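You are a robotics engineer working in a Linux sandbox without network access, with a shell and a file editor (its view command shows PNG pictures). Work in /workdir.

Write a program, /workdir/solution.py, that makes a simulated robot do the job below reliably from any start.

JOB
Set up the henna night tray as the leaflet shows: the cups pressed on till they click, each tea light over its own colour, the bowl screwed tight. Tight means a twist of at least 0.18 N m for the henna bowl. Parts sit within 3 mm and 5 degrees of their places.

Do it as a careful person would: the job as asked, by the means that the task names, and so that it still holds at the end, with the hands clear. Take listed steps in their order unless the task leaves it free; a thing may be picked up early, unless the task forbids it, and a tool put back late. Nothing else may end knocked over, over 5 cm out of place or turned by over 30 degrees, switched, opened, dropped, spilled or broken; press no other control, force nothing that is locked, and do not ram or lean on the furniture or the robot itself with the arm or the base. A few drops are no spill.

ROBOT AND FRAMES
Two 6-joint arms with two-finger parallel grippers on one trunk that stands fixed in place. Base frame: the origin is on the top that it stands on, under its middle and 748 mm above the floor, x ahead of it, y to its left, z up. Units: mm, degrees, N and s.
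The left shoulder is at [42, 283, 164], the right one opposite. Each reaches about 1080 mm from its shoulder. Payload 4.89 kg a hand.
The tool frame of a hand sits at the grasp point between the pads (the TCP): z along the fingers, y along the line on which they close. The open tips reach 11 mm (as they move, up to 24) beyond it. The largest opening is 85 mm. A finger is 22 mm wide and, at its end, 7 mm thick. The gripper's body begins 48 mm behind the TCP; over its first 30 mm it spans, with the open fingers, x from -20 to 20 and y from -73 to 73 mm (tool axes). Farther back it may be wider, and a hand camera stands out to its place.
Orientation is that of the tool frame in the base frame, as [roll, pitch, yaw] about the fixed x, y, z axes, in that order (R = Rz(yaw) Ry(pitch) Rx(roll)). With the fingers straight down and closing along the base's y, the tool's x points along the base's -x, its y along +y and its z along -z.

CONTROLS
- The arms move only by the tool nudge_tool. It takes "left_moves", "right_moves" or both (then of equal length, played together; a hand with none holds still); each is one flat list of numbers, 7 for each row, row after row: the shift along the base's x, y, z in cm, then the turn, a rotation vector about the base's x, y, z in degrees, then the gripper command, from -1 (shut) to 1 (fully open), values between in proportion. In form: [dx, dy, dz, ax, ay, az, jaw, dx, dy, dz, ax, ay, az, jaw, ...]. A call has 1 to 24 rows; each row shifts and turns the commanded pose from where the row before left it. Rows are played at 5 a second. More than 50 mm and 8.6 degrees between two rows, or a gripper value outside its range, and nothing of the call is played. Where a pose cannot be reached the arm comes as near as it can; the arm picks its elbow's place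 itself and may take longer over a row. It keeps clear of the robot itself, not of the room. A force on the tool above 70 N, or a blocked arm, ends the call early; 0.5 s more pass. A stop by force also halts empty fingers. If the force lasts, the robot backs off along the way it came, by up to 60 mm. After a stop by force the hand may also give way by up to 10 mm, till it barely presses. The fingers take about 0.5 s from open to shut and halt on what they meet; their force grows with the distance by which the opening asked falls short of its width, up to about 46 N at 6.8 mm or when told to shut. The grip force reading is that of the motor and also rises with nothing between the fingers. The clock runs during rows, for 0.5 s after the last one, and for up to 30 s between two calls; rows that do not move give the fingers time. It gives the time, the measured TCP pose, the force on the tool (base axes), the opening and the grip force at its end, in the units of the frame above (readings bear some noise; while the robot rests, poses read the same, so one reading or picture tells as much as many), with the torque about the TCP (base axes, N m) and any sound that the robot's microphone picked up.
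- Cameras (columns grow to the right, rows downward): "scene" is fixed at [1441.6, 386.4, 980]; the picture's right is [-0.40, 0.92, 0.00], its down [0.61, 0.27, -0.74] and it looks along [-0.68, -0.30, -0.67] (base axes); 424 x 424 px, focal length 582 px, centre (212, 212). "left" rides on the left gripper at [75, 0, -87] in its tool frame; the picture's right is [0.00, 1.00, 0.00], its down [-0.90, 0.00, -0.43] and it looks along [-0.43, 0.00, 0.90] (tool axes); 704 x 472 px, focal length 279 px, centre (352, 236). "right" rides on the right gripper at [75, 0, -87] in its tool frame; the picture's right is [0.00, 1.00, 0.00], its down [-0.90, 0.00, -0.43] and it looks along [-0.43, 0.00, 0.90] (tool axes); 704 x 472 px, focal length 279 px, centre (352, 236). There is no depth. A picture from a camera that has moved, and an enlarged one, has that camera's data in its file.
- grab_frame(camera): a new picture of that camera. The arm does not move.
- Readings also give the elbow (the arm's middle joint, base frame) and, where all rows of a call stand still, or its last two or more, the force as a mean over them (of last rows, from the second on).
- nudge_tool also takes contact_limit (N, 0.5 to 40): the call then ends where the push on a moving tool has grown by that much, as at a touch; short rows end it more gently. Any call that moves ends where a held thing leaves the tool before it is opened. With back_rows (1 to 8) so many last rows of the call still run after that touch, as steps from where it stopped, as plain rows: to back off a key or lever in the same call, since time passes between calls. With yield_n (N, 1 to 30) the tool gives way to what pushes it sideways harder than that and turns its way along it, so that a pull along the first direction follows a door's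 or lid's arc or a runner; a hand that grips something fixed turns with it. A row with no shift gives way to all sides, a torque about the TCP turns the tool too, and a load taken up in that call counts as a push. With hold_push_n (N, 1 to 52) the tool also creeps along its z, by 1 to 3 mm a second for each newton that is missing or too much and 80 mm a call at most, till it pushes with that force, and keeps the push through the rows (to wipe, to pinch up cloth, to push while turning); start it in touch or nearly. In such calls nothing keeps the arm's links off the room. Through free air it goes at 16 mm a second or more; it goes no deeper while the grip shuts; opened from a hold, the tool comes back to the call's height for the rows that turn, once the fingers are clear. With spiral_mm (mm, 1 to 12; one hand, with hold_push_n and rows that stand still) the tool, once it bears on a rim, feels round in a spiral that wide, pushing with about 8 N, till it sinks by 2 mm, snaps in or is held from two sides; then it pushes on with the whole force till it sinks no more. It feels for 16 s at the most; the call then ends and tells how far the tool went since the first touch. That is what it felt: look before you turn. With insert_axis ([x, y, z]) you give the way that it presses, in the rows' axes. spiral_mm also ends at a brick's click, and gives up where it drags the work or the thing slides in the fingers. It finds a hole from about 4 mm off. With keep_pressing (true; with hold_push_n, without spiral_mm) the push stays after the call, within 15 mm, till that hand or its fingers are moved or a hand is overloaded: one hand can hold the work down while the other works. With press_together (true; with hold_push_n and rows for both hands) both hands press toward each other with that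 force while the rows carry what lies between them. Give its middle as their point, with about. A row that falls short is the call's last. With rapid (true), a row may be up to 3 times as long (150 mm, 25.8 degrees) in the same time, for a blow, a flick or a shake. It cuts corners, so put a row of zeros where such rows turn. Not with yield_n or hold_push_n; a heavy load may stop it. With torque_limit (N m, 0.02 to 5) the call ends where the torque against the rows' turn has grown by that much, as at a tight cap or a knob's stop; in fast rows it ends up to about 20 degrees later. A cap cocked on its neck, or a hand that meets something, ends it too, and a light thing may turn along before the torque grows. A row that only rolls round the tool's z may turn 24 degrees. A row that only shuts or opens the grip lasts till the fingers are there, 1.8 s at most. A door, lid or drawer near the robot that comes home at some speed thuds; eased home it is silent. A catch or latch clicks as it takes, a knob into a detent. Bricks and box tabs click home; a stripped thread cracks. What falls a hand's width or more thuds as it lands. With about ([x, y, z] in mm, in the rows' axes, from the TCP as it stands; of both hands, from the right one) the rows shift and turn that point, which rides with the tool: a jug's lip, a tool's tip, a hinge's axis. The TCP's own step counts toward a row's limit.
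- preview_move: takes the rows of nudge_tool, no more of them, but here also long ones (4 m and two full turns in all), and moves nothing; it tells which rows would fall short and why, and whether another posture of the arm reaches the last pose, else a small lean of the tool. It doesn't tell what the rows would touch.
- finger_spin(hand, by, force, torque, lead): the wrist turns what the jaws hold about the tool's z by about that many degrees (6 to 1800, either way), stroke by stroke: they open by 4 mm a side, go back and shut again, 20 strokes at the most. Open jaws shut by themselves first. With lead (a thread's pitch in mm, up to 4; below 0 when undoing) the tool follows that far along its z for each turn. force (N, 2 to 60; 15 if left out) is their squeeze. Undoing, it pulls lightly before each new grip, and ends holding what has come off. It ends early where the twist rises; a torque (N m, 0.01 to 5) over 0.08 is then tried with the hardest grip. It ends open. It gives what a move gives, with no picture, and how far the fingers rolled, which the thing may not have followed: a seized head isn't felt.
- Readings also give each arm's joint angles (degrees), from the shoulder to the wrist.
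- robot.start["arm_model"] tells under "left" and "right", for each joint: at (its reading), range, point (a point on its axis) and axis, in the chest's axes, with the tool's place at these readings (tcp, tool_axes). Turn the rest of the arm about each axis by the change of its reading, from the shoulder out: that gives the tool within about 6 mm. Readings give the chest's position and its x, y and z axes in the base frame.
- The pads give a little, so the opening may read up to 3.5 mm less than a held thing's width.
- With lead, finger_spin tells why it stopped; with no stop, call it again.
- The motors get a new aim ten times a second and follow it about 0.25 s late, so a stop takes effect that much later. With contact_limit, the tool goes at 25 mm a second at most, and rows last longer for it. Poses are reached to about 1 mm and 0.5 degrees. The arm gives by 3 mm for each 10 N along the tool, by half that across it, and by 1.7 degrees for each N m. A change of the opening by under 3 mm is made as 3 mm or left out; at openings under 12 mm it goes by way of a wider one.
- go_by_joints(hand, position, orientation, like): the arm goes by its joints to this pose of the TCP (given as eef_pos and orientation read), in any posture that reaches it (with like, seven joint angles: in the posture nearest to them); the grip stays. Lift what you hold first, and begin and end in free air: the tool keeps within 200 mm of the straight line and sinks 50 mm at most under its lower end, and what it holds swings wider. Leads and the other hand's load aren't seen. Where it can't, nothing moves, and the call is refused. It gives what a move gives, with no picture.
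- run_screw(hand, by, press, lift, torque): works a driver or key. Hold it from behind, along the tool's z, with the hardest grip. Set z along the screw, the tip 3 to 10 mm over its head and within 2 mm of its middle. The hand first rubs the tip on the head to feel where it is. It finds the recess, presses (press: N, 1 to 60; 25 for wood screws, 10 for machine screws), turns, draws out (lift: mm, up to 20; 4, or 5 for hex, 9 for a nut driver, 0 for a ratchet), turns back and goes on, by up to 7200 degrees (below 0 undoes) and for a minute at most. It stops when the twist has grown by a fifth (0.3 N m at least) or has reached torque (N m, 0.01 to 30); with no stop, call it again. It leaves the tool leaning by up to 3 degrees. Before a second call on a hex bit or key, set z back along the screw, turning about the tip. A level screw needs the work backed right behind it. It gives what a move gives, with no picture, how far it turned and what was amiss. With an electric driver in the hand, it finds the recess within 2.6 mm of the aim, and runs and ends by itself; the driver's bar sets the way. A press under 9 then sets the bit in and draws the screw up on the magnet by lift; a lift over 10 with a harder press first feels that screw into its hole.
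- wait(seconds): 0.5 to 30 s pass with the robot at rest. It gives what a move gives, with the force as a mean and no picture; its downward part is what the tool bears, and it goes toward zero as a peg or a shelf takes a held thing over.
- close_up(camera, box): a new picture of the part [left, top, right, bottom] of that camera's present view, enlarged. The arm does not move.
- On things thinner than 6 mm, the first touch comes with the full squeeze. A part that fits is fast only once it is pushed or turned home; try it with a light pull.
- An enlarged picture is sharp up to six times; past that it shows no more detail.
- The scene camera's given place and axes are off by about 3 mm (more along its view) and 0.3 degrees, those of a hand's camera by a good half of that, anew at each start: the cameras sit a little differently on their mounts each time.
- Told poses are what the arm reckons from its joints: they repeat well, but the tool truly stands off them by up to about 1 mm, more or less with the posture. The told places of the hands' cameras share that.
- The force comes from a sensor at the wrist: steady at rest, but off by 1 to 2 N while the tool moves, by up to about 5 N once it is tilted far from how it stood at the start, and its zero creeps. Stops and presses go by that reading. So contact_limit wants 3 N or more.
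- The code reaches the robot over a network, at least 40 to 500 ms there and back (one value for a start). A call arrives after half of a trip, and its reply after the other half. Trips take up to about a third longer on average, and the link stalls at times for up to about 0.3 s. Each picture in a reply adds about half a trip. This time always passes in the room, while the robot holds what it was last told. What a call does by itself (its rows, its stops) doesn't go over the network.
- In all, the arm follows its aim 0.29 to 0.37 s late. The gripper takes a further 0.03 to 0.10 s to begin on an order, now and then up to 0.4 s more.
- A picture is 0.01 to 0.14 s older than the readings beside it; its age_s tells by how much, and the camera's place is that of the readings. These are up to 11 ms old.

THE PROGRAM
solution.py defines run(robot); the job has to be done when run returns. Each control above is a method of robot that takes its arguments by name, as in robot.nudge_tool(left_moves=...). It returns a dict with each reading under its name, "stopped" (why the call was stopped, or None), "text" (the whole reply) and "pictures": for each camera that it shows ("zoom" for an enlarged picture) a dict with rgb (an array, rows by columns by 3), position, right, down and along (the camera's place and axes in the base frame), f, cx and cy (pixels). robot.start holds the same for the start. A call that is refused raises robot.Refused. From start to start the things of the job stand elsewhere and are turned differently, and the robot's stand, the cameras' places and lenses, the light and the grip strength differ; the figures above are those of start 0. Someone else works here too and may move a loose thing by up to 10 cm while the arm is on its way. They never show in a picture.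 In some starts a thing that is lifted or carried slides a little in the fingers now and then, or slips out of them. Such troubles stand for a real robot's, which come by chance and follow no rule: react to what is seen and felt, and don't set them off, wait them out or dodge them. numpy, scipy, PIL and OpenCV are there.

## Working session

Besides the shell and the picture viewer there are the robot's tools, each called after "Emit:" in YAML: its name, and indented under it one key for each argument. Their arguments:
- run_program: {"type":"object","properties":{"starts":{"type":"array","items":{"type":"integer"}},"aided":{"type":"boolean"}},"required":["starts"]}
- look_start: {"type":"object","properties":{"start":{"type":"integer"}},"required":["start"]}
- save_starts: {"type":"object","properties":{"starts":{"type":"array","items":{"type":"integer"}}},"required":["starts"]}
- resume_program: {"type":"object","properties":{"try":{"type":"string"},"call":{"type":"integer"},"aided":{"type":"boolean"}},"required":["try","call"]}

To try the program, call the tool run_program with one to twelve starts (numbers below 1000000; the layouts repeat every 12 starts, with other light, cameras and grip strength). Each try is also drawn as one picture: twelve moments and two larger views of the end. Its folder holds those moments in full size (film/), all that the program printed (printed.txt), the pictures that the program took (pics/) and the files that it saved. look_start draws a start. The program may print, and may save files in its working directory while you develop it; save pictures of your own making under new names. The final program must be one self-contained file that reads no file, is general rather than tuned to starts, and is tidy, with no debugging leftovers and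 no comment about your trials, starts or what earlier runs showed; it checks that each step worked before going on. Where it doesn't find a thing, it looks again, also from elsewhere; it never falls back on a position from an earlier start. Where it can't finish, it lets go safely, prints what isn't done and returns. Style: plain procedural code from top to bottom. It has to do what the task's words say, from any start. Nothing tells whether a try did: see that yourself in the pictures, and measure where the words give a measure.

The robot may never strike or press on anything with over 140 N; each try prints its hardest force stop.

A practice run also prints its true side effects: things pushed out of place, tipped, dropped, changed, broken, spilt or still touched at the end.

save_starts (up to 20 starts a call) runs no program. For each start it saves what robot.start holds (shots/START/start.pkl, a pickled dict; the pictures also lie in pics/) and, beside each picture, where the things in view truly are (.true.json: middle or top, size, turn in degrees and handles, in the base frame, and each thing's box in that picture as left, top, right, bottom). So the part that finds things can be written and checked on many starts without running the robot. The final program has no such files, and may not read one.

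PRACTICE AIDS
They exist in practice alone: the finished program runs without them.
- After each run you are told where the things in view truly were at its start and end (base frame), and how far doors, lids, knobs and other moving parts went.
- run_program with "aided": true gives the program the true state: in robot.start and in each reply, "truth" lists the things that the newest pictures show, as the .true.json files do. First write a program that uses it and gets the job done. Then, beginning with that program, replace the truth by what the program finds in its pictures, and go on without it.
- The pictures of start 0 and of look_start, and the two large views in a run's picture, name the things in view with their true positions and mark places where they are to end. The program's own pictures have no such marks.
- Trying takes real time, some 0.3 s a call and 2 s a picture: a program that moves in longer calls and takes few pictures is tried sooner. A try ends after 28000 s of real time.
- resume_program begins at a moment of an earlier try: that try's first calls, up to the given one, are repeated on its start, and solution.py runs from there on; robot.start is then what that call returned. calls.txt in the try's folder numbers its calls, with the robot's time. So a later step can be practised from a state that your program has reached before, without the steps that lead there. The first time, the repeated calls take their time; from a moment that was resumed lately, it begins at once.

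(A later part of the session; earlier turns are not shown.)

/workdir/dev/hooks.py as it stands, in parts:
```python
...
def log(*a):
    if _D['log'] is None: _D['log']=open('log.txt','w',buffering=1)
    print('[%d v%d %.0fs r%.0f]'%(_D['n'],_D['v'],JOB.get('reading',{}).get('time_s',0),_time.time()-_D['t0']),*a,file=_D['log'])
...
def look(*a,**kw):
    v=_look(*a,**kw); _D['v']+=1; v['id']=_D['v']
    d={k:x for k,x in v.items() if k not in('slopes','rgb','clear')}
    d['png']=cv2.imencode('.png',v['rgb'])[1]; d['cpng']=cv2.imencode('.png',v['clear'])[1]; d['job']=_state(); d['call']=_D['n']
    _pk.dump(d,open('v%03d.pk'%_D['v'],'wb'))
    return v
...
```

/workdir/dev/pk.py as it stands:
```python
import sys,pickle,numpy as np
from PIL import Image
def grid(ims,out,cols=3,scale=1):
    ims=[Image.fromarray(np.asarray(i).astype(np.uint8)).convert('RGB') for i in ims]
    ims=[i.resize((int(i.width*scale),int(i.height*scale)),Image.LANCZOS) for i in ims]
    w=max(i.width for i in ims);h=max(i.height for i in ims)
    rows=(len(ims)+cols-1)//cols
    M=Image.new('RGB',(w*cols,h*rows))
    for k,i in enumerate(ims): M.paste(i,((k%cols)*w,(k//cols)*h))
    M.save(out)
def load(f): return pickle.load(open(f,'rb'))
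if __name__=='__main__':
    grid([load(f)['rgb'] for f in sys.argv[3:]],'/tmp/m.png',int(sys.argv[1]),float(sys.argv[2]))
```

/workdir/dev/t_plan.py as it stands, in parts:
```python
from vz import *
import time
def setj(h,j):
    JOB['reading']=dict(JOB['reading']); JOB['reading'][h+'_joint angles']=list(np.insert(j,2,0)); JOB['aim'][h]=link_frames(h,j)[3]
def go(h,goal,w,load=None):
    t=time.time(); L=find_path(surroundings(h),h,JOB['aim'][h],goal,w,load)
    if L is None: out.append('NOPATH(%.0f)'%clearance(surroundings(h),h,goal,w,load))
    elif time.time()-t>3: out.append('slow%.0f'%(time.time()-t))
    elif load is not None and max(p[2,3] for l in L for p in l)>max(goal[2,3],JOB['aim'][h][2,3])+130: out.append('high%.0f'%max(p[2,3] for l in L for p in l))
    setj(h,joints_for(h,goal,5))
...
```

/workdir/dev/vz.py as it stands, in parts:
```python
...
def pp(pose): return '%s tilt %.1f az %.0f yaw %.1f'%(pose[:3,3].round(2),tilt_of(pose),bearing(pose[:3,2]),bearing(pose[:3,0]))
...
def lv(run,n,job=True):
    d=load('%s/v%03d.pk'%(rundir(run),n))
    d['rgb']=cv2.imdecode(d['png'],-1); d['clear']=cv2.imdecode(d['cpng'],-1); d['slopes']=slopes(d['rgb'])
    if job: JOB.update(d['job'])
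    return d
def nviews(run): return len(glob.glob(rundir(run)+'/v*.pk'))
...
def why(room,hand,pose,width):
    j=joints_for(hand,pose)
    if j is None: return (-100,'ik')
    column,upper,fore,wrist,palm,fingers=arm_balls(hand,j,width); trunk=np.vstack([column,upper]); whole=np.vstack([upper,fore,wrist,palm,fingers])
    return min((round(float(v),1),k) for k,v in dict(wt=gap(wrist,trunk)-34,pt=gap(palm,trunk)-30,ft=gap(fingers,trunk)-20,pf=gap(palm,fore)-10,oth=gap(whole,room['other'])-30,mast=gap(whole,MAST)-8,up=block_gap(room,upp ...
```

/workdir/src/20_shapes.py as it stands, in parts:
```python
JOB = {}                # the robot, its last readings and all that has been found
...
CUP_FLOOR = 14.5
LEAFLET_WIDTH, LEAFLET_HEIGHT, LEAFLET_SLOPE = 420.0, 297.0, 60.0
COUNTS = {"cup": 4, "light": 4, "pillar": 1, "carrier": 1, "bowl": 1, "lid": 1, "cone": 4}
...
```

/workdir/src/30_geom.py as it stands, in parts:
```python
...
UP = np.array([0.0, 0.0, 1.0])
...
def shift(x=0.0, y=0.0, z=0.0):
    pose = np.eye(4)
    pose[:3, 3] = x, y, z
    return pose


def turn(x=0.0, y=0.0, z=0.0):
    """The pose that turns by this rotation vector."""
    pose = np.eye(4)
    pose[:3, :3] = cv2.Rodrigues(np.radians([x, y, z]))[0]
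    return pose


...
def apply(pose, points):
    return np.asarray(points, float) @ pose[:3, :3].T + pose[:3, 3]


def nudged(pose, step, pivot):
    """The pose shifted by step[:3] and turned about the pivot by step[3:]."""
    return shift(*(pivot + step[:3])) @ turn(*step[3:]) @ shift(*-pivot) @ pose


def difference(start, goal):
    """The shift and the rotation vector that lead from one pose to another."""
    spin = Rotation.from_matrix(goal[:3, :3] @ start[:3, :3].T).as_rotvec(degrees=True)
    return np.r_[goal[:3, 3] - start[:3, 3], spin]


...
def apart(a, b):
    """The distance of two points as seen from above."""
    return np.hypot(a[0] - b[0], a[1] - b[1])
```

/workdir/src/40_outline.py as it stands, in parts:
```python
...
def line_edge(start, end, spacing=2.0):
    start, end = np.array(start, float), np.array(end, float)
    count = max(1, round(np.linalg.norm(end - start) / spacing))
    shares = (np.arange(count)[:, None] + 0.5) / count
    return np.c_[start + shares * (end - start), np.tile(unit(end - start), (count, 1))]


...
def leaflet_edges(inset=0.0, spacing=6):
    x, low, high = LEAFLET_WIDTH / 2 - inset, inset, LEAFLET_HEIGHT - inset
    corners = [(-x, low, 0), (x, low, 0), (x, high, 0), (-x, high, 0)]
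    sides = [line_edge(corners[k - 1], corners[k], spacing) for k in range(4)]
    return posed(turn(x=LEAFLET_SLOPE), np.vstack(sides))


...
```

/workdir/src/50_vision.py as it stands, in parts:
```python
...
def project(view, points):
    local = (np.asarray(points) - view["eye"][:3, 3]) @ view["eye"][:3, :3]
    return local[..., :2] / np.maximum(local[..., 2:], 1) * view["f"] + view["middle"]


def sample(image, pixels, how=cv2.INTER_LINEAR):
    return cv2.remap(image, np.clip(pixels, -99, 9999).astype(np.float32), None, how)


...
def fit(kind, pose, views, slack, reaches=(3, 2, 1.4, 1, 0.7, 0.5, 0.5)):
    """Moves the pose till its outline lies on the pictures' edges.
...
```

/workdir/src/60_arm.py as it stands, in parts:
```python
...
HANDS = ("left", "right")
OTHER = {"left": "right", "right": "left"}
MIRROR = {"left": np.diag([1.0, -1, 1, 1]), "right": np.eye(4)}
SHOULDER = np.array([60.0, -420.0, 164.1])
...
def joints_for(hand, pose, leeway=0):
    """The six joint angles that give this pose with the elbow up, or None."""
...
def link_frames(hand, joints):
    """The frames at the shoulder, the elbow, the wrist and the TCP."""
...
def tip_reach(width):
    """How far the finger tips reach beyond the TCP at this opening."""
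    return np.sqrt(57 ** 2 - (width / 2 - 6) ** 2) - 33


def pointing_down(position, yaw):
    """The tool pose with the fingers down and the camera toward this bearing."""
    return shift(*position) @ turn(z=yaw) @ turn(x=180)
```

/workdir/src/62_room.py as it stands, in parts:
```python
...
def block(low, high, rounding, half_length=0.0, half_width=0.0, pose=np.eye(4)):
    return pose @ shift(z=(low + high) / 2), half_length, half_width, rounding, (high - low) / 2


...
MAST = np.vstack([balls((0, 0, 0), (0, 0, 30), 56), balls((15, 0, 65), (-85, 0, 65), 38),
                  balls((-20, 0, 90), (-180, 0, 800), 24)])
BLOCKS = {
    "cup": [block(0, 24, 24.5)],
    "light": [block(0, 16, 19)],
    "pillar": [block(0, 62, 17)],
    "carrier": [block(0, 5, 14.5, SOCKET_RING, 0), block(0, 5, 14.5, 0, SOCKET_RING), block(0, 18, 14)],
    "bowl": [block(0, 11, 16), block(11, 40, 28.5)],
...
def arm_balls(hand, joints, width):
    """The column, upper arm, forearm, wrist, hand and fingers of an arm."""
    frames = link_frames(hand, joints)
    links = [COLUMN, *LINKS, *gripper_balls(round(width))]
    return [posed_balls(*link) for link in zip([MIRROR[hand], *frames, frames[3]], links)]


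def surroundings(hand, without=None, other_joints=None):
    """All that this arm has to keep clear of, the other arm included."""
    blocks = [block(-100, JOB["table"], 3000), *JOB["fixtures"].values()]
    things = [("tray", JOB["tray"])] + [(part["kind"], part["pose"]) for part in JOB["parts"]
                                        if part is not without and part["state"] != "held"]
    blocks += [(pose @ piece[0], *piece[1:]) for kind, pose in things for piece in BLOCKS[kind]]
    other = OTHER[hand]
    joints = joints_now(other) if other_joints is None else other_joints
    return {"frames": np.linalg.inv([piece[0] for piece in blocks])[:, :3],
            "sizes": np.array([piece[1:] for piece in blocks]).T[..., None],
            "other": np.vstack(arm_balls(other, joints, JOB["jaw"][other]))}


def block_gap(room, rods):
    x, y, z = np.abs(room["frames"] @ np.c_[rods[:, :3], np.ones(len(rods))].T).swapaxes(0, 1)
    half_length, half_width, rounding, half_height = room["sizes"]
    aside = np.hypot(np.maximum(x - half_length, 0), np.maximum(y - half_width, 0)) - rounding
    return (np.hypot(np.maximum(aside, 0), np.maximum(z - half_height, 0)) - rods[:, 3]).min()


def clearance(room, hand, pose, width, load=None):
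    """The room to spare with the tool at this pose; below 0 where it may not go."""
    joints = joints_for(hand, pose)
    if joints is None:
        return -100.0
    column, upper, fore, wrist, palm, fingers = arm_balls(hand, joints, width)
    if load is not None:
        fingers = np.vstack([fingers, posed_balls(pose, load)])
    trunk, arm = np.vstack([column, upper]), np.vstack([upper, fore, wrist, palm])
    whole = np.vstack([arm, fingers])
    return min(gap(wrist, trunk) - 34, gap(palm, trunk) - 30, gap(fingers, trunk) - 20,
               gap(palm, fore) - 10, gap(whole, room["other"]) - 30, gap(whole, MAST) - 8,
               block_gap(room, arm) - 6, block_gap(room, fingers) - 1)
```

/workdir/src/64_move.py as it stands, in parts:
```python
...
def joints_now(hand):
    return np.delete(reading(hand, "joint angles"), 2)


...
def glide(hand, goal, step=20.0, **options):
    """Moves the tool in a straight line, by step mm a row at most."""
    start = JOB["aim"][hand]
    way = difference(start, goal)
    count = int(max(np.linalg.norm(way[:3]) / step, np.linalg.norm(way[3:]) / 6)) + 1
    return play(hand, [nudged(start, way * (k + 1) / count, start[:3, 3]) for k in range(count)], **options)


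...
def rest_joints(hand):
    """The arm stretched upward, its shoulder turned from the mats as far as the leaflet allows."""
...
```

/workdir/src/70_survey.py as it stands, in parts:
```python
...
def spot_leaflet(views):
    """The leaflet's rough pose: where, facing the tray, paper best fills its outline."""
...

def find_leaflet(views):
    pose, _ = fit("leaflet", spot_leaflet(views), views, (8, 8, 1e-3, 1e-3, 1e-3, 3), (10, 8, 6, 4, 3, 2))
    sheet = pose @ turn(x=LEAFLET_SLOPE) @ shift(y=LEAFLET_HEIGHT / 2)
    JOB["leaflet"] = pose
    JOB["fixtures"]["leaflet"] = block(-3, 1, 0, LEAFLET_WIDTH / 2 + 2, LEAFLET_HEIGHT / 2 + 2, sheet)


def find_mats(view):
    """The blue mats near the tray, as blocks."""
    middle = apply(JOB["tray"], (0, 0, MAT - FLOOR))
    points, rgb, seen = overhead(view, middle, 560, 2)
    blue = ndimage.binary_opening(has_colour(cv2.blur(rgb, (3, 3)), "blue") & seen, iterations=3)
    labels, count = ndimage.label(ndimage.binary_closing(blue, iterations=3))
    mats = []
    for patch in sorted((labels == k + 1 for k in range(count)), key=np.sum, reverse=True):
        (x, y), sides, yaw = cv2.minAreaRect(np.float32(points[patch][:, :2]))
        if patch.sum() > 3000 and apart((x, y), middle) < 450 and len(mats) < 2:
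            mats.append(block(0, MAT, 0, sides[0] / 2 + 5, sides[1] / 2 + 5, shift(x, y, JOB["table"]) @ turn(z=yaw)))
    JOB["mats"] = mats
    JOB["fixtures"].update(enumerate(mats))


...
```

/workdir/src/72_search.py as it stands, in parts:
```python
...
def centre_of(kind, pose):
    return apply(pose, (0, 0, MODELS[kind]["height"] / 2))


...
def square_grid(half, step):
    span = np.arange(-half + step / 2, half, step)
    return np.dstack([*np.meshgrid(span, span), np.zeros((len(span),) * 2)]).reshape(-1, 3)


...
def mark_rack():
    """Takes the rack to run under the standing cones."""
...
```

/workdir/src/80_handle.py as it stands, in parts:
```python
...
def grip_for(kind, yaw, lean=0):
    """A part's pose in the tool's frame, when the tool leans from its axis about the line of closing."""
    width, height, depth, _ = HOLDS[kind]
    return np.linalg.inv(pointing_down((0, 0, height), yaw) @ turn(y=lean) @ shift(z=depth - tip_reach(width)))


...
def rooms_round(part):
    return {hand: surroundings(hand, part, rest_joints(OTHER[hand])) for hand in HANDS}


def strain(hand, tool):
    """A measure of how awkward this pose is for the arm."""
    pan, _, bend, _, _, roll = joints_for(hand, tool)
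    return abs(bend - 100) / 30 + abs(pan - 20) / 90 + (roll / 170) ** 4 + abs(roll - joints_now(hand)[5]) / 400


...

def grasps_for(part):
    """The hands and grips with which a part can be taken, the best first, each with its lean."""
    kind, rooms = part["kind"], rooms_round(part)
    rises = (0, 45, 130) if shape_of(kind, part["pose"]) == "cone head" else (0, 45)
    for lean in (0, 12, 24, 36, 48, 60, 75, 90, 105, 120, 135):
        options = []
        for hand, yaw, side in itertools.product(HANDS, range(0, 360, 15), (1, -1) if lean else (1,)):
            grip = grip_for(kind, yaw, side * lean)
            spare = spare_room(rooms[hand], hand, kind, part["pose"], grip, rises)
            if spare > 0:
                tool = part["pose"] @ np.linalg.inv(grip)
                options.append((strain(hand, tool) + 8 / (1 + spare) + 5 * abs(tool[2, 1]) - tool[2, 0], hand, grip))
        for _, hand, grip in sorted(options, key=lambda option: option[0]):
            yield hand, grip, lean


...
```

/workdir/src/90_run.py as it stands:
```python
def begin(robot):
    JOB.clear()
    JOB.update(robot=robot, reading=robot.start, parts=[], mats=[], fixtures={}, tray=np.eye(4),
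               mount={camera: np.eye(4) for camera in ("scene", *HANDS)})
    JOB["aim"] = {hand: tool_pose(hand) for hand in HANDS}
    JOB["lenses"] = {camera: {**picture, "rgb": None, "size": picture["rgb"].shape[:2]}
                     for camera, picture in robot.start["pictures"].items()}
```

```bash
cd /workdir && cat > /tmp/t.py <<'E'
from vz import *
for s,kind,at in (('1','bowl',(603,496)),('4','bowl',(763,250)),('10','light',(597,-413)),('10','light',(627,-333))):
    JOB.clear(); JOB.update(load('dev/job%s.pk'%s)); out=[]; mark_rack()
    p=min(JOB['parts'],key=lambda p:apart(p['pose'][:3,3],at)); R=rooms_round(p); print(s,pp(p['pose']))
    for h in HANDS:
        b=sorted([(why(R[h],h,p['pose']@np.linalg.inv(grip_for(kind,y,l)),HOLDS[kind][0]),y,l) for y in range(0,360,10) for l in range(-90,91,6)],reverse=True)
        print('  ',h,b[:3])
        c=centre_of(kind,p['pose']); o=[]
        for az in range(0,360,30):
            for lean in range(0,80,5):
                T=[pointing_down(c+10*UP,az)@turn(y=lean)@turn(z=r)@shift(z=-12) for r in (0,180)]
                if max(why(R[h],h,t,HOLDS[kind][0]) for t in T)[0]>0: o.append((az,lean)); break
        print('     pointing az, min lean',o)
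E
./py /tmp/t.py
```

```text
1 [597.94 479.28   4.84] tilt 60.5 az 73 yaw 74.9
   left [((-47.2, 'up'), 260, -36), ((-47.2, 'up'), 80, 36), ((-47.8, 'up'), 290, -42)]
     pointing az, min lean []
   right [((-100, 'ik'), 350, 90), ((-100, 'ik'), 350, 84), ((-100, 'ik'), 350, 78)]
     pointing az, min lean []
4 [748.66 236.38   5.49] tilt 60.5 az 42 yaw 45.0
   left [((-31.1, 'up'), 180, -84), ((-31.1, 'up'), 0, 84), ((-31.4, 'up'), 350, 90)]
     pointing az, min lean []
   right [((18.0, 'fing'), 180, -78), ((17.4, 'fing'), 180, -84), ((16.9, 'fing'), 180, -90)]
     pointing az, min lean [(0, 20), (30, 15), (60, 15), (90, 20)]
10 [ 596.44 -413.3     7.01] tilt 0.0 az -12 yaw -0.0
   left [((-26.7, 'up'), 140, -42), ((-28.1, 'up'), 130, -42), ((-28.2, 'up'), 140, -48)]
     pointing az, min lean []
   right [((-15.1, 'up'), 60, 84), ((-16.0, 'up'), 50, 72), ((-16.1, 'up'), 60, 78)]
     pointing az, min lean []
10 [ 626.66 -332.6     6.27] tilt 0.1 az -110 yaw -0.0
   left [((-8.2, 'up'), 330, 42), ((-8.2, 'up'), 150, -42), ((-8.3, 'up'), 330, 36)]
     pointing az, min lean []
   right [((-18.4, 'up'), 140, 84), ((-18.7, 'up'), 140, 78), ((-18.8, 'up'), 140, 72)]
     pointing az, min lean []
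```

```bash
cd /workdir && cat > dev/exp_leaf.py <<'E'
def run(robot):
    begin(robot); JOB['jaw']=dict.fromkeys(HANDS,85.)
    glide('left',pointing_down((520,260,260),180),30)
    for y in range(280,520,20):
        r=glide('left',pointing_down((520+(y-260)/3,y,260-(y-260)*0.6),180),8)
        log(y,joints_now('left'))
        if y%80==0 or r['stopped']: look('scene',np.array([130,300,220.]),200)
        if r['stopped']: break
    look('scene',np.array([130,300,220.]),200)
E
./mk dev/hooks.py dev/exp_leaf.py
```

```text
1551 solution.py
```

Emit:
run_program:
  starts: [1]
  aided: true

```text
start 1: the program ran to its end; ended at 23 s after 17 calls; force stops 0; side effects: thaal leaflet is still touched; picture: runs/009_start1/film.png
truly, at the start (base frame, mm): henna tray middle [463.0, 58.0, 39.0], turned 89.0 degrees; turned pillar middle [493.0, 428.0, 31.0], turned 88.0 degrees; cone carrier middle [558.0, 310.0, 9.0], turned 118.0 degrees; domed lid middle [586.0, -155.0, 19.0], turned 89.0 degrees; bridal henna cone middle [407.0, 277.0, 60.0], turned 88.0 degrees; tea light middle [458.0, -232.0, 8.0], turned 89.0 degrees; bridal henna cone middle [409.0, 327.0, 60.0], turned 88.0 degrees; tea light middle [547.0, -346.0, 8.0], turned -152.0 degrees; bridal henna cone middle [411.0, 377.0, 60.0], turned 88.0 degrees; tea light middle [602.0, -237.0, 8.0], turned 154.0 degrees; bridal henna cone middle [413.0, 427.0, 60.0], turned 88.0 degrees; tea light middle [514.0, -175.0, 8.0], turned 174.0 degrees; henna bowl middle [603.0, 496.0, 15.0], turned 175.0 degrees; candle cup middle [379.0, -333.0, 12.0], turned -1.0 degrees; candle cup middle [365.0, -221.0, 12.0], turned 107.0 degrees; candle cup middle [283.0, -160.0, 4.0], turned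 65.0 degrees
truly, at the end (base frame, mm): henna tray middle [463.0, 58.0, 39.0], turned 89.0 degrees; turned pillar middle [493.0, 428.0, 31.0], turned 88.0 degrees; cone carrier middle [558.0, 310.0, 9.0], turned 118.0 degrees; domed lid middle [586.0, -155.0, 19.0], turned 89.0 degrees; bridal henna cone middle [407.0, 277.0, 60.0], turned 88.0 degrees; tea light middle [458.0, -232.0, 8.0], turned 89.0 degrees; bridal henna cone middle [409.0, 327.0, 60.0], turned 88.0 degrees; tea light middle [547.0, -346.0, 8.0], turned -152.0 degrees; bridal henna cone middle [411.0, 377.0, 60.0], turned 88.0 degrees; tea light middle [602.0, -237.0, 8.0], turned 154.0 degrees; bridal henna cone middle [413.0, 427.0, 60.0], turned 88.0 degrees; tea light middle [514.0, -175.0, 8.0], turned 174.0 degrees; henna bowl middle [603.0, 496.0, 15.0], turned 175.0 degrees; candle cup middle [379.0, -333.0, 12.0], turned -1.0 degrees; candle cup middle [365.0, -221.0, 12.0], turned 107.0 degrees; candle cup middle [283.0, -160.0, 4.0], turned 65.0 degrees
```

```bash
cd /workdir && cut -c1-260 runs/009_start1/log.txt | tail -12; cat > /tmp/t.py <<'E'
from vz import *
grid([lv(9,i+1)['rgb'] for i in range(nviews(9))],'/tmp/m.png',4,1)
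E
./py /tmp/t.py
```

```text
[9 v1 14s r12]    . nudge_ l 4  [567.2, 400.2, 176.1] [179.8, 0.2, 180.0] F [0.0, 0.1, 0.0] Mz 0.01 w 85.3 0.1 
[9 v1 14s r12] 400 [-13.    4.8 110.9 115.9  90.2 -13. ]
[11 v2 16s r14]    . nudge_ l 4  [573.2, 420.0, 164.0] [-179.8, -0.1, -180.0] F [-0.1, 0.2, 0.2] Mz 0.0 w 85.3 0.2 
[11 v2 16s r14] 420 [-15.2   6.4 110.9 117.2  89.9 -15.2]
[12 v2 17s r16]    . nudge_ l 4  [579.9, 439.6, 152.2] [-179.8, -0.1, -180.0] F [-0.3, -0.2, -0.2] Mz 0.01 w 85.3 0.0 
[12 v2 17s r16] 440 [-17.1   8.2 110.8 118.9  89.9 -17.1]
[13 v2 19s r18]    . nudge_ l 4  [587.0, 459.8, 139.9] [-179.8, -0.1, -180.0] F [0.1, -0.2, 0.0] Mz 0.01 w 85.3 0.0 
[13 v2 19s r18] 460 [-19.   10.1 110.6 120.5  89.9 -19. ]
[14 v2 21s r19]    . nudge_ l 4  [593.5, 480.0, 127.9] [179.8, 0.2, -180.0] F [0.0, -0.1, -0.1] Mz 0.0 w 85.3 0.1 
[14 v2 21s r19] 480 [-20.8  11.9 110.5 122.7  90.1 -20.9]
[16 v3 23s r22]    . nudge_ l 4  [600.1, 499.5, 116.8] [179.8, 0.2, -180.0] F [0.1, -0.2, 0.5] Mz -0.01 w 85.3 0.0 
[16 v3 23s r22] 500 [-22.5  14.  109.8 124.1  90.1 -22.6]
```

View /tmp/m.png

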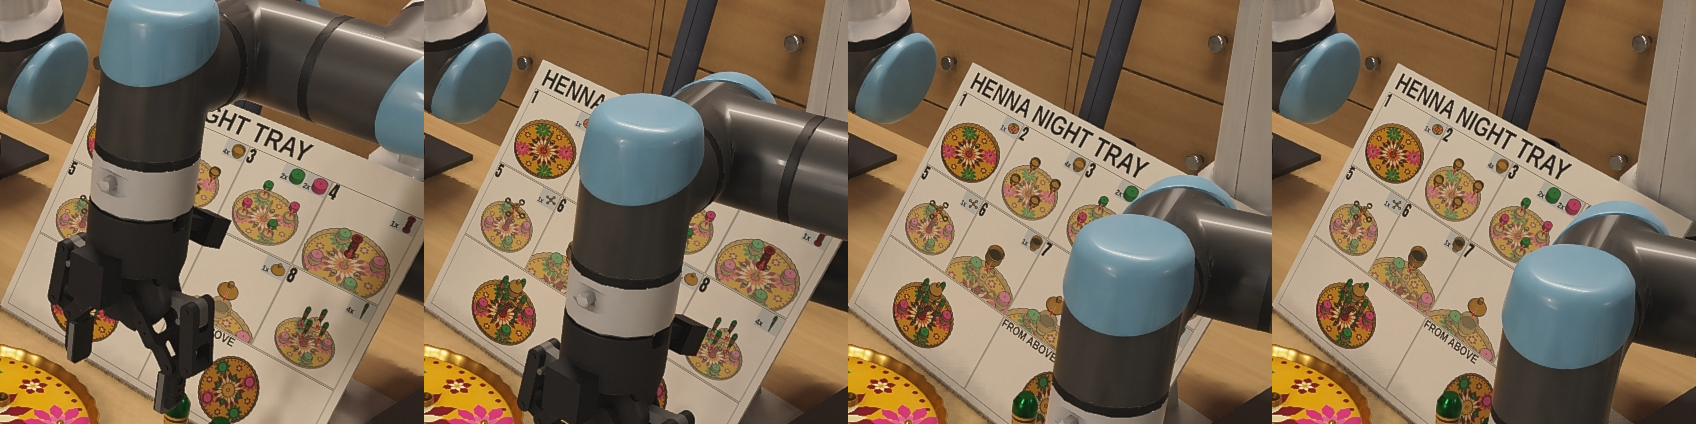

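```bash
cd /workdir && cat > /tmp/t.py <<'E'
from vz import *
JOB.update(load('dev/job1.pk')); R=surroundings('left')
for j in ([-15.2,6.4,110.9,117.2,89.9,-15.2],[-17.1,8.2,110,118,90,0],[-19,10.1,110,120,90,0],[-22.5,14,110,124,90,0]): print(round(block_gap(R,arm_balls('left',j,85)[1]),1),end=' ')
ims=[]
for s in ('10','11','8'):
    v=lv((8,s),9); JOB.update(load('dev/job%s.pk'%s)); L=JOB['leaflet']
    yy,xx=np.meshgrid(np.arange(-560,560,2.),np.arange(-150,450,2.)); P=np.dstack([xx,yy,0*xx+JOB['table']])
    im=sample(v['rgb'],project(v,P))
    def poly(Q): cv2.polylines(im,[np.int32(np.c_[(Q[:,1]+560)/2,(Q[:,0]+150)/2])],True,(0,255,255))
    poly(apply(L,[(-210,0,0),(210,0,0),(210,150,0),(-210,150,0)]))
    for sg in (-1,1): poly(np.array([(-40,sg*320,0),(160,sg*320,0),(160,sg*520,0),(-40,sg*520,0)]))
    ims.append(im)
grid(ims,'/tmp/m.png',3,1)
E
./py /tmp/t.py
```

```text
-37.2 -42.8 -48.3 -58.4 
```

View /tmp/m.png

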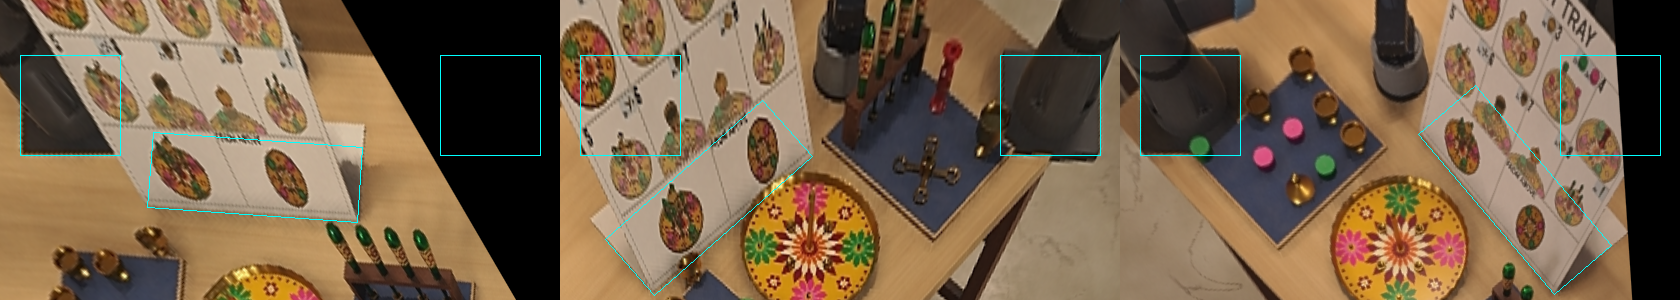

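```bash
cd /workdir && cat > /tmp/t.py <<'E'
from vz import *
J=load('dev/job1.pk'); ims=[]
for r,i in ((9,2),((8,'11'),9),((8,'0'),9),((8,'7'),9)):
    v=lv(r,i)
    if r==9: v['eye']=v['told']@J['mount']['scene']
    else: J=load('dev/job%s.pk'%r[1])
    im=v['rgb'].copy()
    for q in project(v,apply(J['leaflet'],leaflet_edges(0,15)[:,:3])): cv2.circle(im,tuple(map(int,q)),1,(255,0,0),-1)
    for h in HANDS:
      for b in arm_balls(h,joints_now(h),85)[1]:
        cv2.circle(im,tuple(map(int,project(v,b[:3]))),int(b[3]*v['f']/((b[:3]-v['eye'][:3,3])@v['eye'][:3,2])),(0,255,255),1)
    ims.append(im)
grid(ims,'/tmp/m.png',4,1)
E
./py /tmp/t.py
```

```text
(no output)
```

View /tmp/m.png

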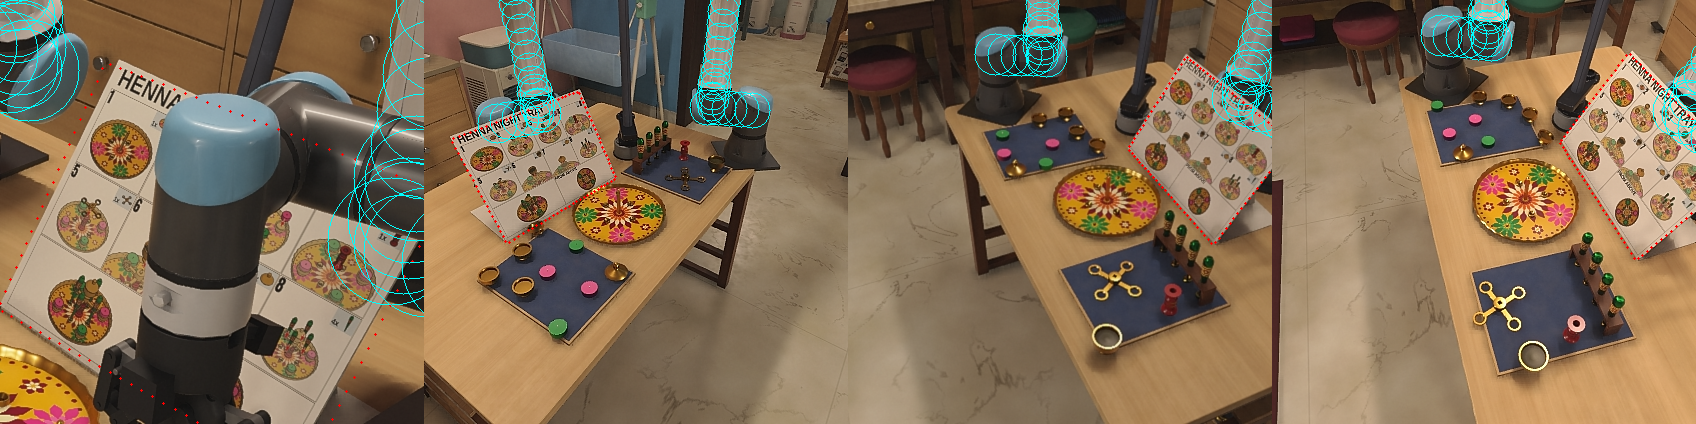

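```bash
cd /workdir && python3 - <<'E'
p='/workdir/src/70_survey.py'
s=open(p).read()
a=s.index("def find_leaflet(views):"); b=s.index("def find_mats")
s=s[:a]+'''def leaflet_blocks(pose):
    sheet = pose @ turn(x=LEAFLET_SLOPE) @ shift(y=LEAFLET_HEIGHT / 2)
    return {"sheet": block(-3, 1, 0, LEAFLET_WIDTH / 2 + 2, LEAFLET_HEIGHT / 2 + 2, sheet),
            "foot": block(0, 2, 0, LEAFLET_WIDTH / 2, LEAFLET_FOOT / 2, pose @ shift(y=LEAFLET_FOOT / 2))}


def set_leaflet(pose):
    JOB["leaflet"] = pose
    JOB["fixtures"].update(leaflet_blocks(pose))


def find_leaflet(views):
    set_leaflet(fit("leaflet", spot_leaflet(views), views, (8, 8, 1e-3, 1e-3, 1e-3, 3), (10, 8, 6, 4, 3, 2))[0])


'''+s[b:]
open(p,'w').write(s)
p='/workdir/src/20_shapes.py'
s=open(p).read()
s=s.replace("LEAFLET_WIDTH, LEAFLET_HEIGHT, LEAFLET_SLOPE = 420.0, 297.0, 60.0","LEAFLET_WIDTH, LEAFLET_HEIGHT, LEAFLET_FOOT, LEAFLET_SLOPE = 420.0, 297.0, 196.0, 60.0")
open(p,'w').write(s)
p='/workdir/src/62_room.py'
s=open(p).read()
a=s.index("def surroundings("); b=s.index("def clearance(")
s=s[:a]+'''def packed(blocks):
    return {"frames": np.linalg.inv([piece[0] for piece in blocks])[:, :3],
            "sizes": np.array([piece[1:] for piece in blocks]).T[..., None]}


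def things_on_table(without=None):
    """The arms' plates, the fixtures, the tray and the parts, as blocks."""
    things = [("tray", JOB["tray"])] + [(part["kind"], part["pose"]) for part in JOB["parts"]
                                        if part is not without and part["state"] != "held"]
    return ([block(0, 8, 0, 110, 110, shift(*apply(MIRROR[hand], SHOULDER)[:2], JOB["table"])) for hand in HANDS]
            + [piece for name, piece in JOB["fixtures"].items() if without != "leaflet" or name not in ("sheet", "foot")]
            + [(pose @ piece[0], *piece[1:]) for kind, pose in things for piece in BLOCKS[kind]])


def surroundings(hand, without=None, other_joints=None):
    """All that this arm has to keep clear of, the other arm included."""
    other = OTHER[hand]
    joints = joints_now(other) if other_joints is None else other_joints
    return {**packed([block(-100, JOB["table"], 3000), *things_on_table(without)]),
            "other": np.vstack(arm_balls(other, joints, JOB["jaw"][other]))}


def block_gaps(room, rods):
    """For each block, the gap to the nearest ball."""
    x, y, z = np.abs(room["frames"] @ np.c_[rods[:, :3], np.ones(len(rods))].T).swapaxes(0, 1)
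    half_length, half_width, rounding, half_height = room["sizes"]
    aside = np.hypot(np.maximum(x - half_length, 0), np.maximum(y - half_width, 0)) - rounding
    return (np.hypot(np.maximum(aside, 0), np.maximum(z - half_height, 0)) - rods[:, 3]).min(axis=1)


def block_gap(room, rods):
    return block_gaps(room, rods).min()


'''+s[b:]
open(p,'w').write(s)
p='/workdir/src/80_handle.py'
s=open(p).read()
s=s.replace('''def grasps_for(part):
    """The hands and grips with which a part can be taken, the best first, each with its lean."""
    kind, rooms = part["kind"], rooms_round(part)''','''def grasps_for(part):
    """The hands and grips with which a part can be taken, the best first, each with its lean."""
    kind, rooms = part["kind"], rooms_round(part)''')
open(p,'w').write(s)
E
cat > src/82_leaflet.py <<'E'


# ---------------------------------------------------------------- making room
# The leaflet may stand so close to a shoulder that the arm cannot reach its parts.

def leaflet_pinch(goal):
    """A hand and a tool pose in the leaflet's frame with which to carry it to the goal, or None."""
    start, options = JOB["leaflet"], []
    for hand in HANDS:
        rooms, parked = [], rest_joints(OTHER[hand])
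        for pose in (goal, start):
            set_leaflet(pose)
            rooms.append((surroundings(hand, other_joints=parked), pose))
        for aside, swing, half in itertools.product((0, -50, 50, -100, 100), range(-40, 41, 20), (90, -90)):
            pinch = (turn(x=LEAFLET_SLOPE) @ shift(aside, LEAFLET_HEIGHT - 22, -1) @ turn(z=swing)
                     @ turn(x=90) @ turn(z=half) @ shift(z=4 - tip_reach(0)))
            spare = min(clearance(room, hand, pose @ pinch @ shift(z=-back), 45) for room, pose in rooms for back in (0, 50))
            if spare > 2:
                options.append((strain(hand, start @ pinch) + 20 / spare + abs(aside) / 30 + abs(swing) / 40, hand, pinch))
    return min(options, key=lambda option: option[0])[1:] if options else None


def leaflet_places():
    """The free poses round the leaflet's own place, each with how far it is from there."""
    room = packed(things_on_table("leaflet"))
    sides = [line_edge((x, 0, 0), (x, LEAFLET_FOOT, 0), 8) for x in (-LEAFLET_WIDTH / 2, LEAFLET_WIDTH / 2)]
    border = np.vstack([leaflet_edges(0, 8), *sides, line_edge((-LEAFLET_WIDTH / 2, LEAFLET_FOOT, 0), (LEAFLET_WIDTH / 2, LEAFLET_FOOT, 0), 8)])
    robot = [MAST] + [arm_balls(hand, rest_joints(hand), 0)[1] for hand in HANDS]

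    def gaps(pose):
        own = packed(leaflet_blocks(pose).values())
        return np.r_[block_gaps(room, np.c_[apply(pose, border[:, :3]), np.zeros(len(border))]), [block_gap(own, rods) for rods in robot]]

    least = np.minimum(gaps(JOB["leaflet"]), 10) - 0.5
    middle = apply(JOB["leaflet home"], (0, LEAFLET_FOOT / 2, 0))
    for offset, yaw in itertools.product(square_grid(LIMIT, 6), range(-21, 22, 3)):
        pose = nudged(JOB["leaflet home"], np.r_[offset, 0, 0, yaw], middle)
        if np.linalg.norm(offset) < LIMIT and (gaps(pose) >= least).all():
            yield pose, np.linalg.norm(offset) + 1.5 * abs(yaw)


def room_for_arms():
    """Places for the leaflet that free the arms' way to the parts, the best first; none if there is no need."""
    parts, leaflet = [part for part in JOB["parts"] if part["state"] == "loose"], JOB["leaflet"]
    now = [next(grasps_for(part), (None, None, np.inf)) for part in parts]
    set_leaflet(shift(z=-1000))
    free = [next(grasps_for(part), (None, None, np.inf)) for part in parts]
    set_leaflet(leaflet)
    wanted = [(1 + 9 * (lean < before[2]), np.vstack(arm_balls(hand, joints_for(hand, part["pose"] @ np.linalg.inv(grip)), 85)))
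              for part, before, (hand, grip, lean) in zip(parts, now, free) if hand]
    if all(weight == 1 for weight, _ in wanted):
        return []

    def hindrance(pose):
        room = packed(leaflet_blocks(pose).values())
        gaps = np.array([block_gap(room, arm) for _, arm in wanted])
        return [weight for weight, _ in wanted] @ (10 * (gaps < 9) + np.clip(16 - gaps, 0, 25))

    places = sorted(((hindrance(pose) + far, pose) for pose, far in leaflet_places()), key=lambda option: option[0])
    return [pose for cost, pose in places[:30] if cost < hindrance(leaflet) - 50]
E
python3 - <<'E'
p='/workdir/dev/t_plan.py'
s=open(p).read()
s=s.replace("    mark_rack()\n","""    mark_rack(); JOB['fixtures'].pop('leaflet'); set_leaflet(JOB['leaflet']); JOB['leaflet home']=JOB['leaflet']
    for g in room_for_arms():
        r=leaflet_pinch(g)
        if r:
            h,pinch=r; c=shift(y=98); out.append('LEAF %s %s'%(h[0],difference(JOB['leaflet']@c,g@c)[[0,1,5]].round()))
            go(OTHER[h],link_frames(OTHER[h],rest_joints(OTHER[h]))[3],85); go(h,JOB['leaflet']@pinch@shift(z=-50),45); set_leaflet(g); setj(h,joints_for(h,g@pinch@shift(z=-50))); break
        out.append('x')
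""").replace("import time\n","import time,os,vz\nvz.LIMIT=int(os.environ.get('LIM',45))\n")
open(p,'w').write(s)
E
LIM=45 ./par dev/t_plan.py;  LIM=105 ./par dev/t_plan.py
```

```text
0 20s x x x x x x x x x x x x x x x x x x x x x x x x x x x x x x cu:l cu:l cu:l cu:l li:l li:l li:l li:l pi:r(12>[624. 262.]) pi:r high408 ca:r bo:r(12>[703. 189.]) bo:r li:l co:l co:r co:r(12>None) co:r(24>None)
1 19s x x x x x x x x x x x x x x x x x x x x x x x x x x x x x x cu:l cu:l cu:r cu:l li:r li:r li:r li:r pi:r(24>[482. 349.]) pi:r ca:r(12>[564. 297.]) ca:r Setback('the bowl cannot be taken where it lies') li:r co:l co:r co:r(12>None) co:r(24>None) cost16.7
14 18s x x x x x x x x x x x x x x x x x x x x x x x x x x x x x x cu:l cu:l cu:l cu:l(12>[ 594. -310.]) cu:l li:l li:r li:l li:l(12>[ 717. -163.]) li:l pi:r ca:r bo:r li:l co:r co:r co:r co:r
4 18s x x x x x x x x x x x x x x x x x x x x x x x x x x x x x x cu:l cu:l cu:l cu:l li:l li:l li:l li:l pi:r(12>[589. 292.]) pi:r high410 ca:r Setback('the bowl cannot be taken where it lies') li:l co:l co:r co:r(12>None) co:r(12>None)
5 12s cu:l cu:l cu:l cu:l li:l li:l li:l li:l pi:l ca:l bo:r li:l co:l co:l co:l co:l
6 27s x x x x x x x x x x x x x x x x x x x x x x x x x x x x x x cu:l(0>[ 418. -173.]) cu:l(0>[ 418. -173.]) cu:l(0>[ 418. -173.]) costinf cu:l(0>[ 419. -185.]) cu:l(0>[ 419. -185.]) cu:l(0>[ 419. -185.]) costinf NOPATH(-4) cu:r cu:r li:r li:r li:r li:r pi:r(24>[447. 350.]) pi:r ca:r(24>[498. 293.]) ca:r bo:r(36>[484. 328.]) high400 bo:r li:r co:r co:r co:r co:r(12>None)
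7 18s x x x x x x x x x x x x x x x x x x x x x x x x x x x x x x cu:r cu:l cu:l cu:l li:l li:l li:l li:l pi:r(12>[580. 302.]) pi:r high413 ca:r bo:r(12>[668. 238.]) bo:r high384 li:l co:r co:r co:r(12>None) co:r(12>None)
8 21s x x x x x x x x x x x x x x x x x x x x x x x x x x x x x x cu:l cu:l cu:l cu:l li:l li:l li:l li:l(24>[ 189. -340.]) li:l pi:r high412 ca:l bo:r high390 li:l co:l co:l co:r high465 co:r(12>None)
21 17s x x x x x x x x x x x x x x x x x x x x x x x x x x x x x x cu:r cu:l cu:l cu:l li:l li:l li:l li:l(12>[ 153. -279.]) li:l pi:l ca:l bo:r(12>[718. 193.]) bo:r high389 li:l co:l co:l co:l co:l
10 21s x x x x x x x x x x x x x x x x x x x x x x x x x x x x x x cu:l cu:l cu:l(12>[ 451. -338.]) cu:l cu:l li:l li:l Setback('the light cannot be taken where it lies') Setback('the light cannot be taken where it lies') pi:l ca:l bo:l li:l(12>[ 529. -260.]) li:l co:l co:l co:l co:l
11 15s cu:l cu:l cu:l(12>[ 585. -317.]) cu:l cu:l(12>[ 552. -336.]) cu:l li:l li:r li:l li:l(12>[ 706. -200.]) li:l pi:r ca:r bo:r li:r co:r co:r co:r co:l
15 21s x x x x x x x x x x x x x x x x x x x x x x x x x x x x x x cu:l cu:l cu:l cu:r li:r li:l li:r li:r pi:l(12>[460. 357.]) pi:l ca:l bo:r(24>[590. 303.]) bo:l li:r co:r co:l co:l co:l
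0 30s x x x x x x x x x x x x x x x x x x x x x x x x x x x x x x cu:l cu:l cu:l cu:l li:l li:l li:l li:l pi:r(12>[624. 262.]) pi:r high408 ca:r bo:r(12>[703. 189.]) bo:r li:l co:l co:r co:r(12>None) co:r(24>None)
1 28s x x x x x x x x x x x x x x x x x x x x x x x x x x x x x x cu:l cu:l cu:r cu:l li:r li:r li:r li:r pi:r(24>[482. 349.]) pi:r ca:r(12>[564. 297.]) ca:r Setback('the bowl cannot be taken where it lies') li:r co:l co:r co:r(12>None) co:r(24>None) cost16.7
14 34s x x x x x x x x x x x x x x x x x x x x x x x x x x x x x x cu:l cu:l cu:l cu:l(12>[ 594. -310.]) cu:l li:l li:r li:l li:l(12>[ 717. -163.]) li:l pi:r ca:r bo:r li:l co:r co:r co:r co:r
4 34s x x x x x x x x x x x x x x x x x x x x x x x x x x x x x x cu:l cu:l cu:l cu:l li:l li:l li:l li:l pi:r(12>[589. 292.]) pi:r high410 ca:r Setback('the bowl cannot be taken where it lies') li:l co:l co:r co:r(12>None) co:r(12>None)
5 18s cu:l cu:l cu:l cu:l li:l li:l li:l li:l pi:l ca:l bo:r li:l co:l co:l co:l co:l
6 36s x x x x x x x x x x x x x x x x x x x x x x x x x x x x x x cu:l(0>[ 418. -173.]) cu:l(0>[ 418. -173.]) cu:l(0>[ 418. -173.]) costinf cu:l(0>[ 419. -185.]) cu:l(0>[ 419. -185.]) cu:l(0>[ 419. -185.]) costinf NOPATH(-4) cu:r cu:r li:r li:r li:r li:r pi:r(24>[447. 350.]) pi:r ca:r(24>[498. 293.]) ca:r bo:r(36>[484. 328.]) high400 bo:r li:r co:r co:r co:r co:r(12>None)
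7 26s x x x x x x x x x x x x x x x x x x x x x x x x x x x x x x cu:r cu:l cu:l cu:l li:l li:l li:l li:l pi:r(12>[580. 302.]) pi:r high413 ca:r bo:r(12>[668. 238.]) bo:r high384 li:l co:r co:r co:r(12>None) co:r(12>None)
8 30s x x x x x x x x x x x x x x x x x x x x x x x x x x x x x x cu:l cu:l cu:l cu:l li:l li:l li:l li:l(24>[ 189. -340.]) li:l pi:r high412 ca:l bo:r high390 li:l co:l co:l co:r high465 co:r(12>None)
21 27s x x x x x x x x x x x x x x x x x x x x x x x x x x x x x x cu:r cu:l cu:l cu:l li:l li:l li:l li:l(12>[ 153. -279.]) li:l pi:l ca:l bo:r(12>[718. 193.]) bo:r high389 li:l co:l co:l co:l co:l
10 31s x x x x x x x x x x x x x x x x x x x x x x x x x x x x x x cu:l cu:l cu:l(12>[ 451. -338.]) cu:l cu:l li:l li:l Setback('the light cannot be taken where it lies') Setback('the light cannot be taken where it lies') pi:l ca:l bo:l li:l(12>[ 529. -260.]) li:l co:l co:l co:l co:l
11 27s cu:l cu:l cu:l(12>[ 585. -317.]) cu:l cu:l(12>[ 552. -336.]) cu:l li:l li:r li:l li:l(12>[ 706. -200.]) li:l pi:r ca:r bo:r li:r co:r co:r co:r co:l
15 30s x x x x x x x x x x x x x x x x x x x x x x x x x x x x x x cu:l cu:l cu:l cu:r li:r li:l li:r li:r pi:l(12>[460. 357.]) pi:l ca:l bo:r(24>[590. 303.]) bo:l li:r co:r co:l co:l co:l
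```

```bash
cd /workdir && sed -i 's/range(-40, 41, 20), (90, -90))/range(-40, 41, 20), (0, 180))/' src/82_leaflet.py && sed -i "s/out.append('x')/out[:]=['x']/" dev/t_plan.py && LIM=45 ./par dev/t_plan.py | sed -E 's/ (cu|li|pi|ca|bo|co):([lr])( |$)/ \2\3/g; s/ (cu|li|pi|ca|bo|co):([lr])( |$)/\2\3/g';  LIM=105 ./par dev/t_plan.py | sed -E 's/ (cu|li|pi|ca|bo|co):([lr])( |$)/ \2\3/g; s/ (cu|li|pi|ca|bo|co):([lr])( |$)/\2\3/g'
```

```text
0 15s LEAF l [12. -6.  3.] ll ll ll ll pi:r(12>[624. 262.]) r high408 l bo:r(12>[703. 189.]) rl ll l co:l(12>None)
1 13s LEAF r [ 30. -30. -18.] ll rl rr rr ll bo:l(48>[593. 416.]) lr ll ll
14 11s LEAF r [12. 42.  9.] rr rr lr r li:l(12>[ 717. -163.]) lr rr rr rr r
4 12s LEAF l [ 24. -12.   0.] ll ll ll ll ll Setback('the bowl cannot be taken where it lies') ll ll l
5 11s ll ll ll ll ll rl ll ll
6 14s LEAF l [ 12. -42. -15.] ll rr rr rr ll bo:r(36>[481. 388.]) lr rl ll
7 15s LEAF l [42. -6. -6.] rl ll ll ll pi:r(12>[580. 302.]) r high413 r bo:r(12>[668. 238.]) r high384 ll r co:l(12>None) co:r(12>None)
8 15s LEAF l [ 12. -12.   0.] ll ll ll l li:l(24>[ 189. -340.]) ll lr high390 ll ll l
21 15s LEAF l [36. 18.  0.] rl ll ll l li:l(12>[ 153. -279.]) ll ll ll ll l
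10 22s LEAF l [12. 42.  0.] lr rr rr rr ll lr ll ll
11 15s ll cu:l(12>[ 585. -317.]) l cu:l(12>[ 552. -336.]) ll rl li:l(12>[ 706. -200.]) lr rr rr rr l
15 14s LEAF r [12.  0. -6.] ll lr rl rr ll lr rl ll
0 23s LEAF l [12. -6.  3.] ll ll ll ll pi:r(12>[624. 262.]) r high408 l bo:r(12>[703. 189.]) rl ll l co:l(12>None)
1 22s LEAF r [ 24. -60. -21.] ll rl rr rr ll lr ll ll
14 24s LEAF r [12. 42.  9.] rr rr lr r li:l(12>[ 717. -163.]) lr rr rr rr r
4 25s LEAF l [ 24. -12.   0.] ll ll ll ll ll Setback('the bowl cannot be taken where it lies') ll ll l
5 15s ll ll ll ll ll rl ll ll
6 22s LEAF l [  6. -48. -15.] ll rr rr rr ll bo:r(36>[494. 365.]) lr rl ll
7 32s LEAF l [66. 24. -3.] rl ll ll ll pi:r(12>[580. 302.]) r high413 r bo:r(12>[668. 238.]) r high384 ll l co:l(12>None) co:r(12>None)
8 29s LEAF l [ 12. -12.   0.] ll ll ll l li:l(24>[ 189. -340.]) ll lr high390 ll ll l
21 23s LEAF l [36. 18.  0.] rl ll ll l li:l(12>[ 153. -279.]) ll ll ll ll l
10 28s LEAF l [12. 42.  0.] lr rr rr rr ll lr ll ll
11 23s ll cu:l(12>[ 585. -317.]) l cu:l(12>[ 552. -336.]) ll rl li:l(12>[ 706. -200.]) lr rr rr rr l
15 22s LEAF r [12.  0. -6.] ll lr rl rr ll lr rl ll
```

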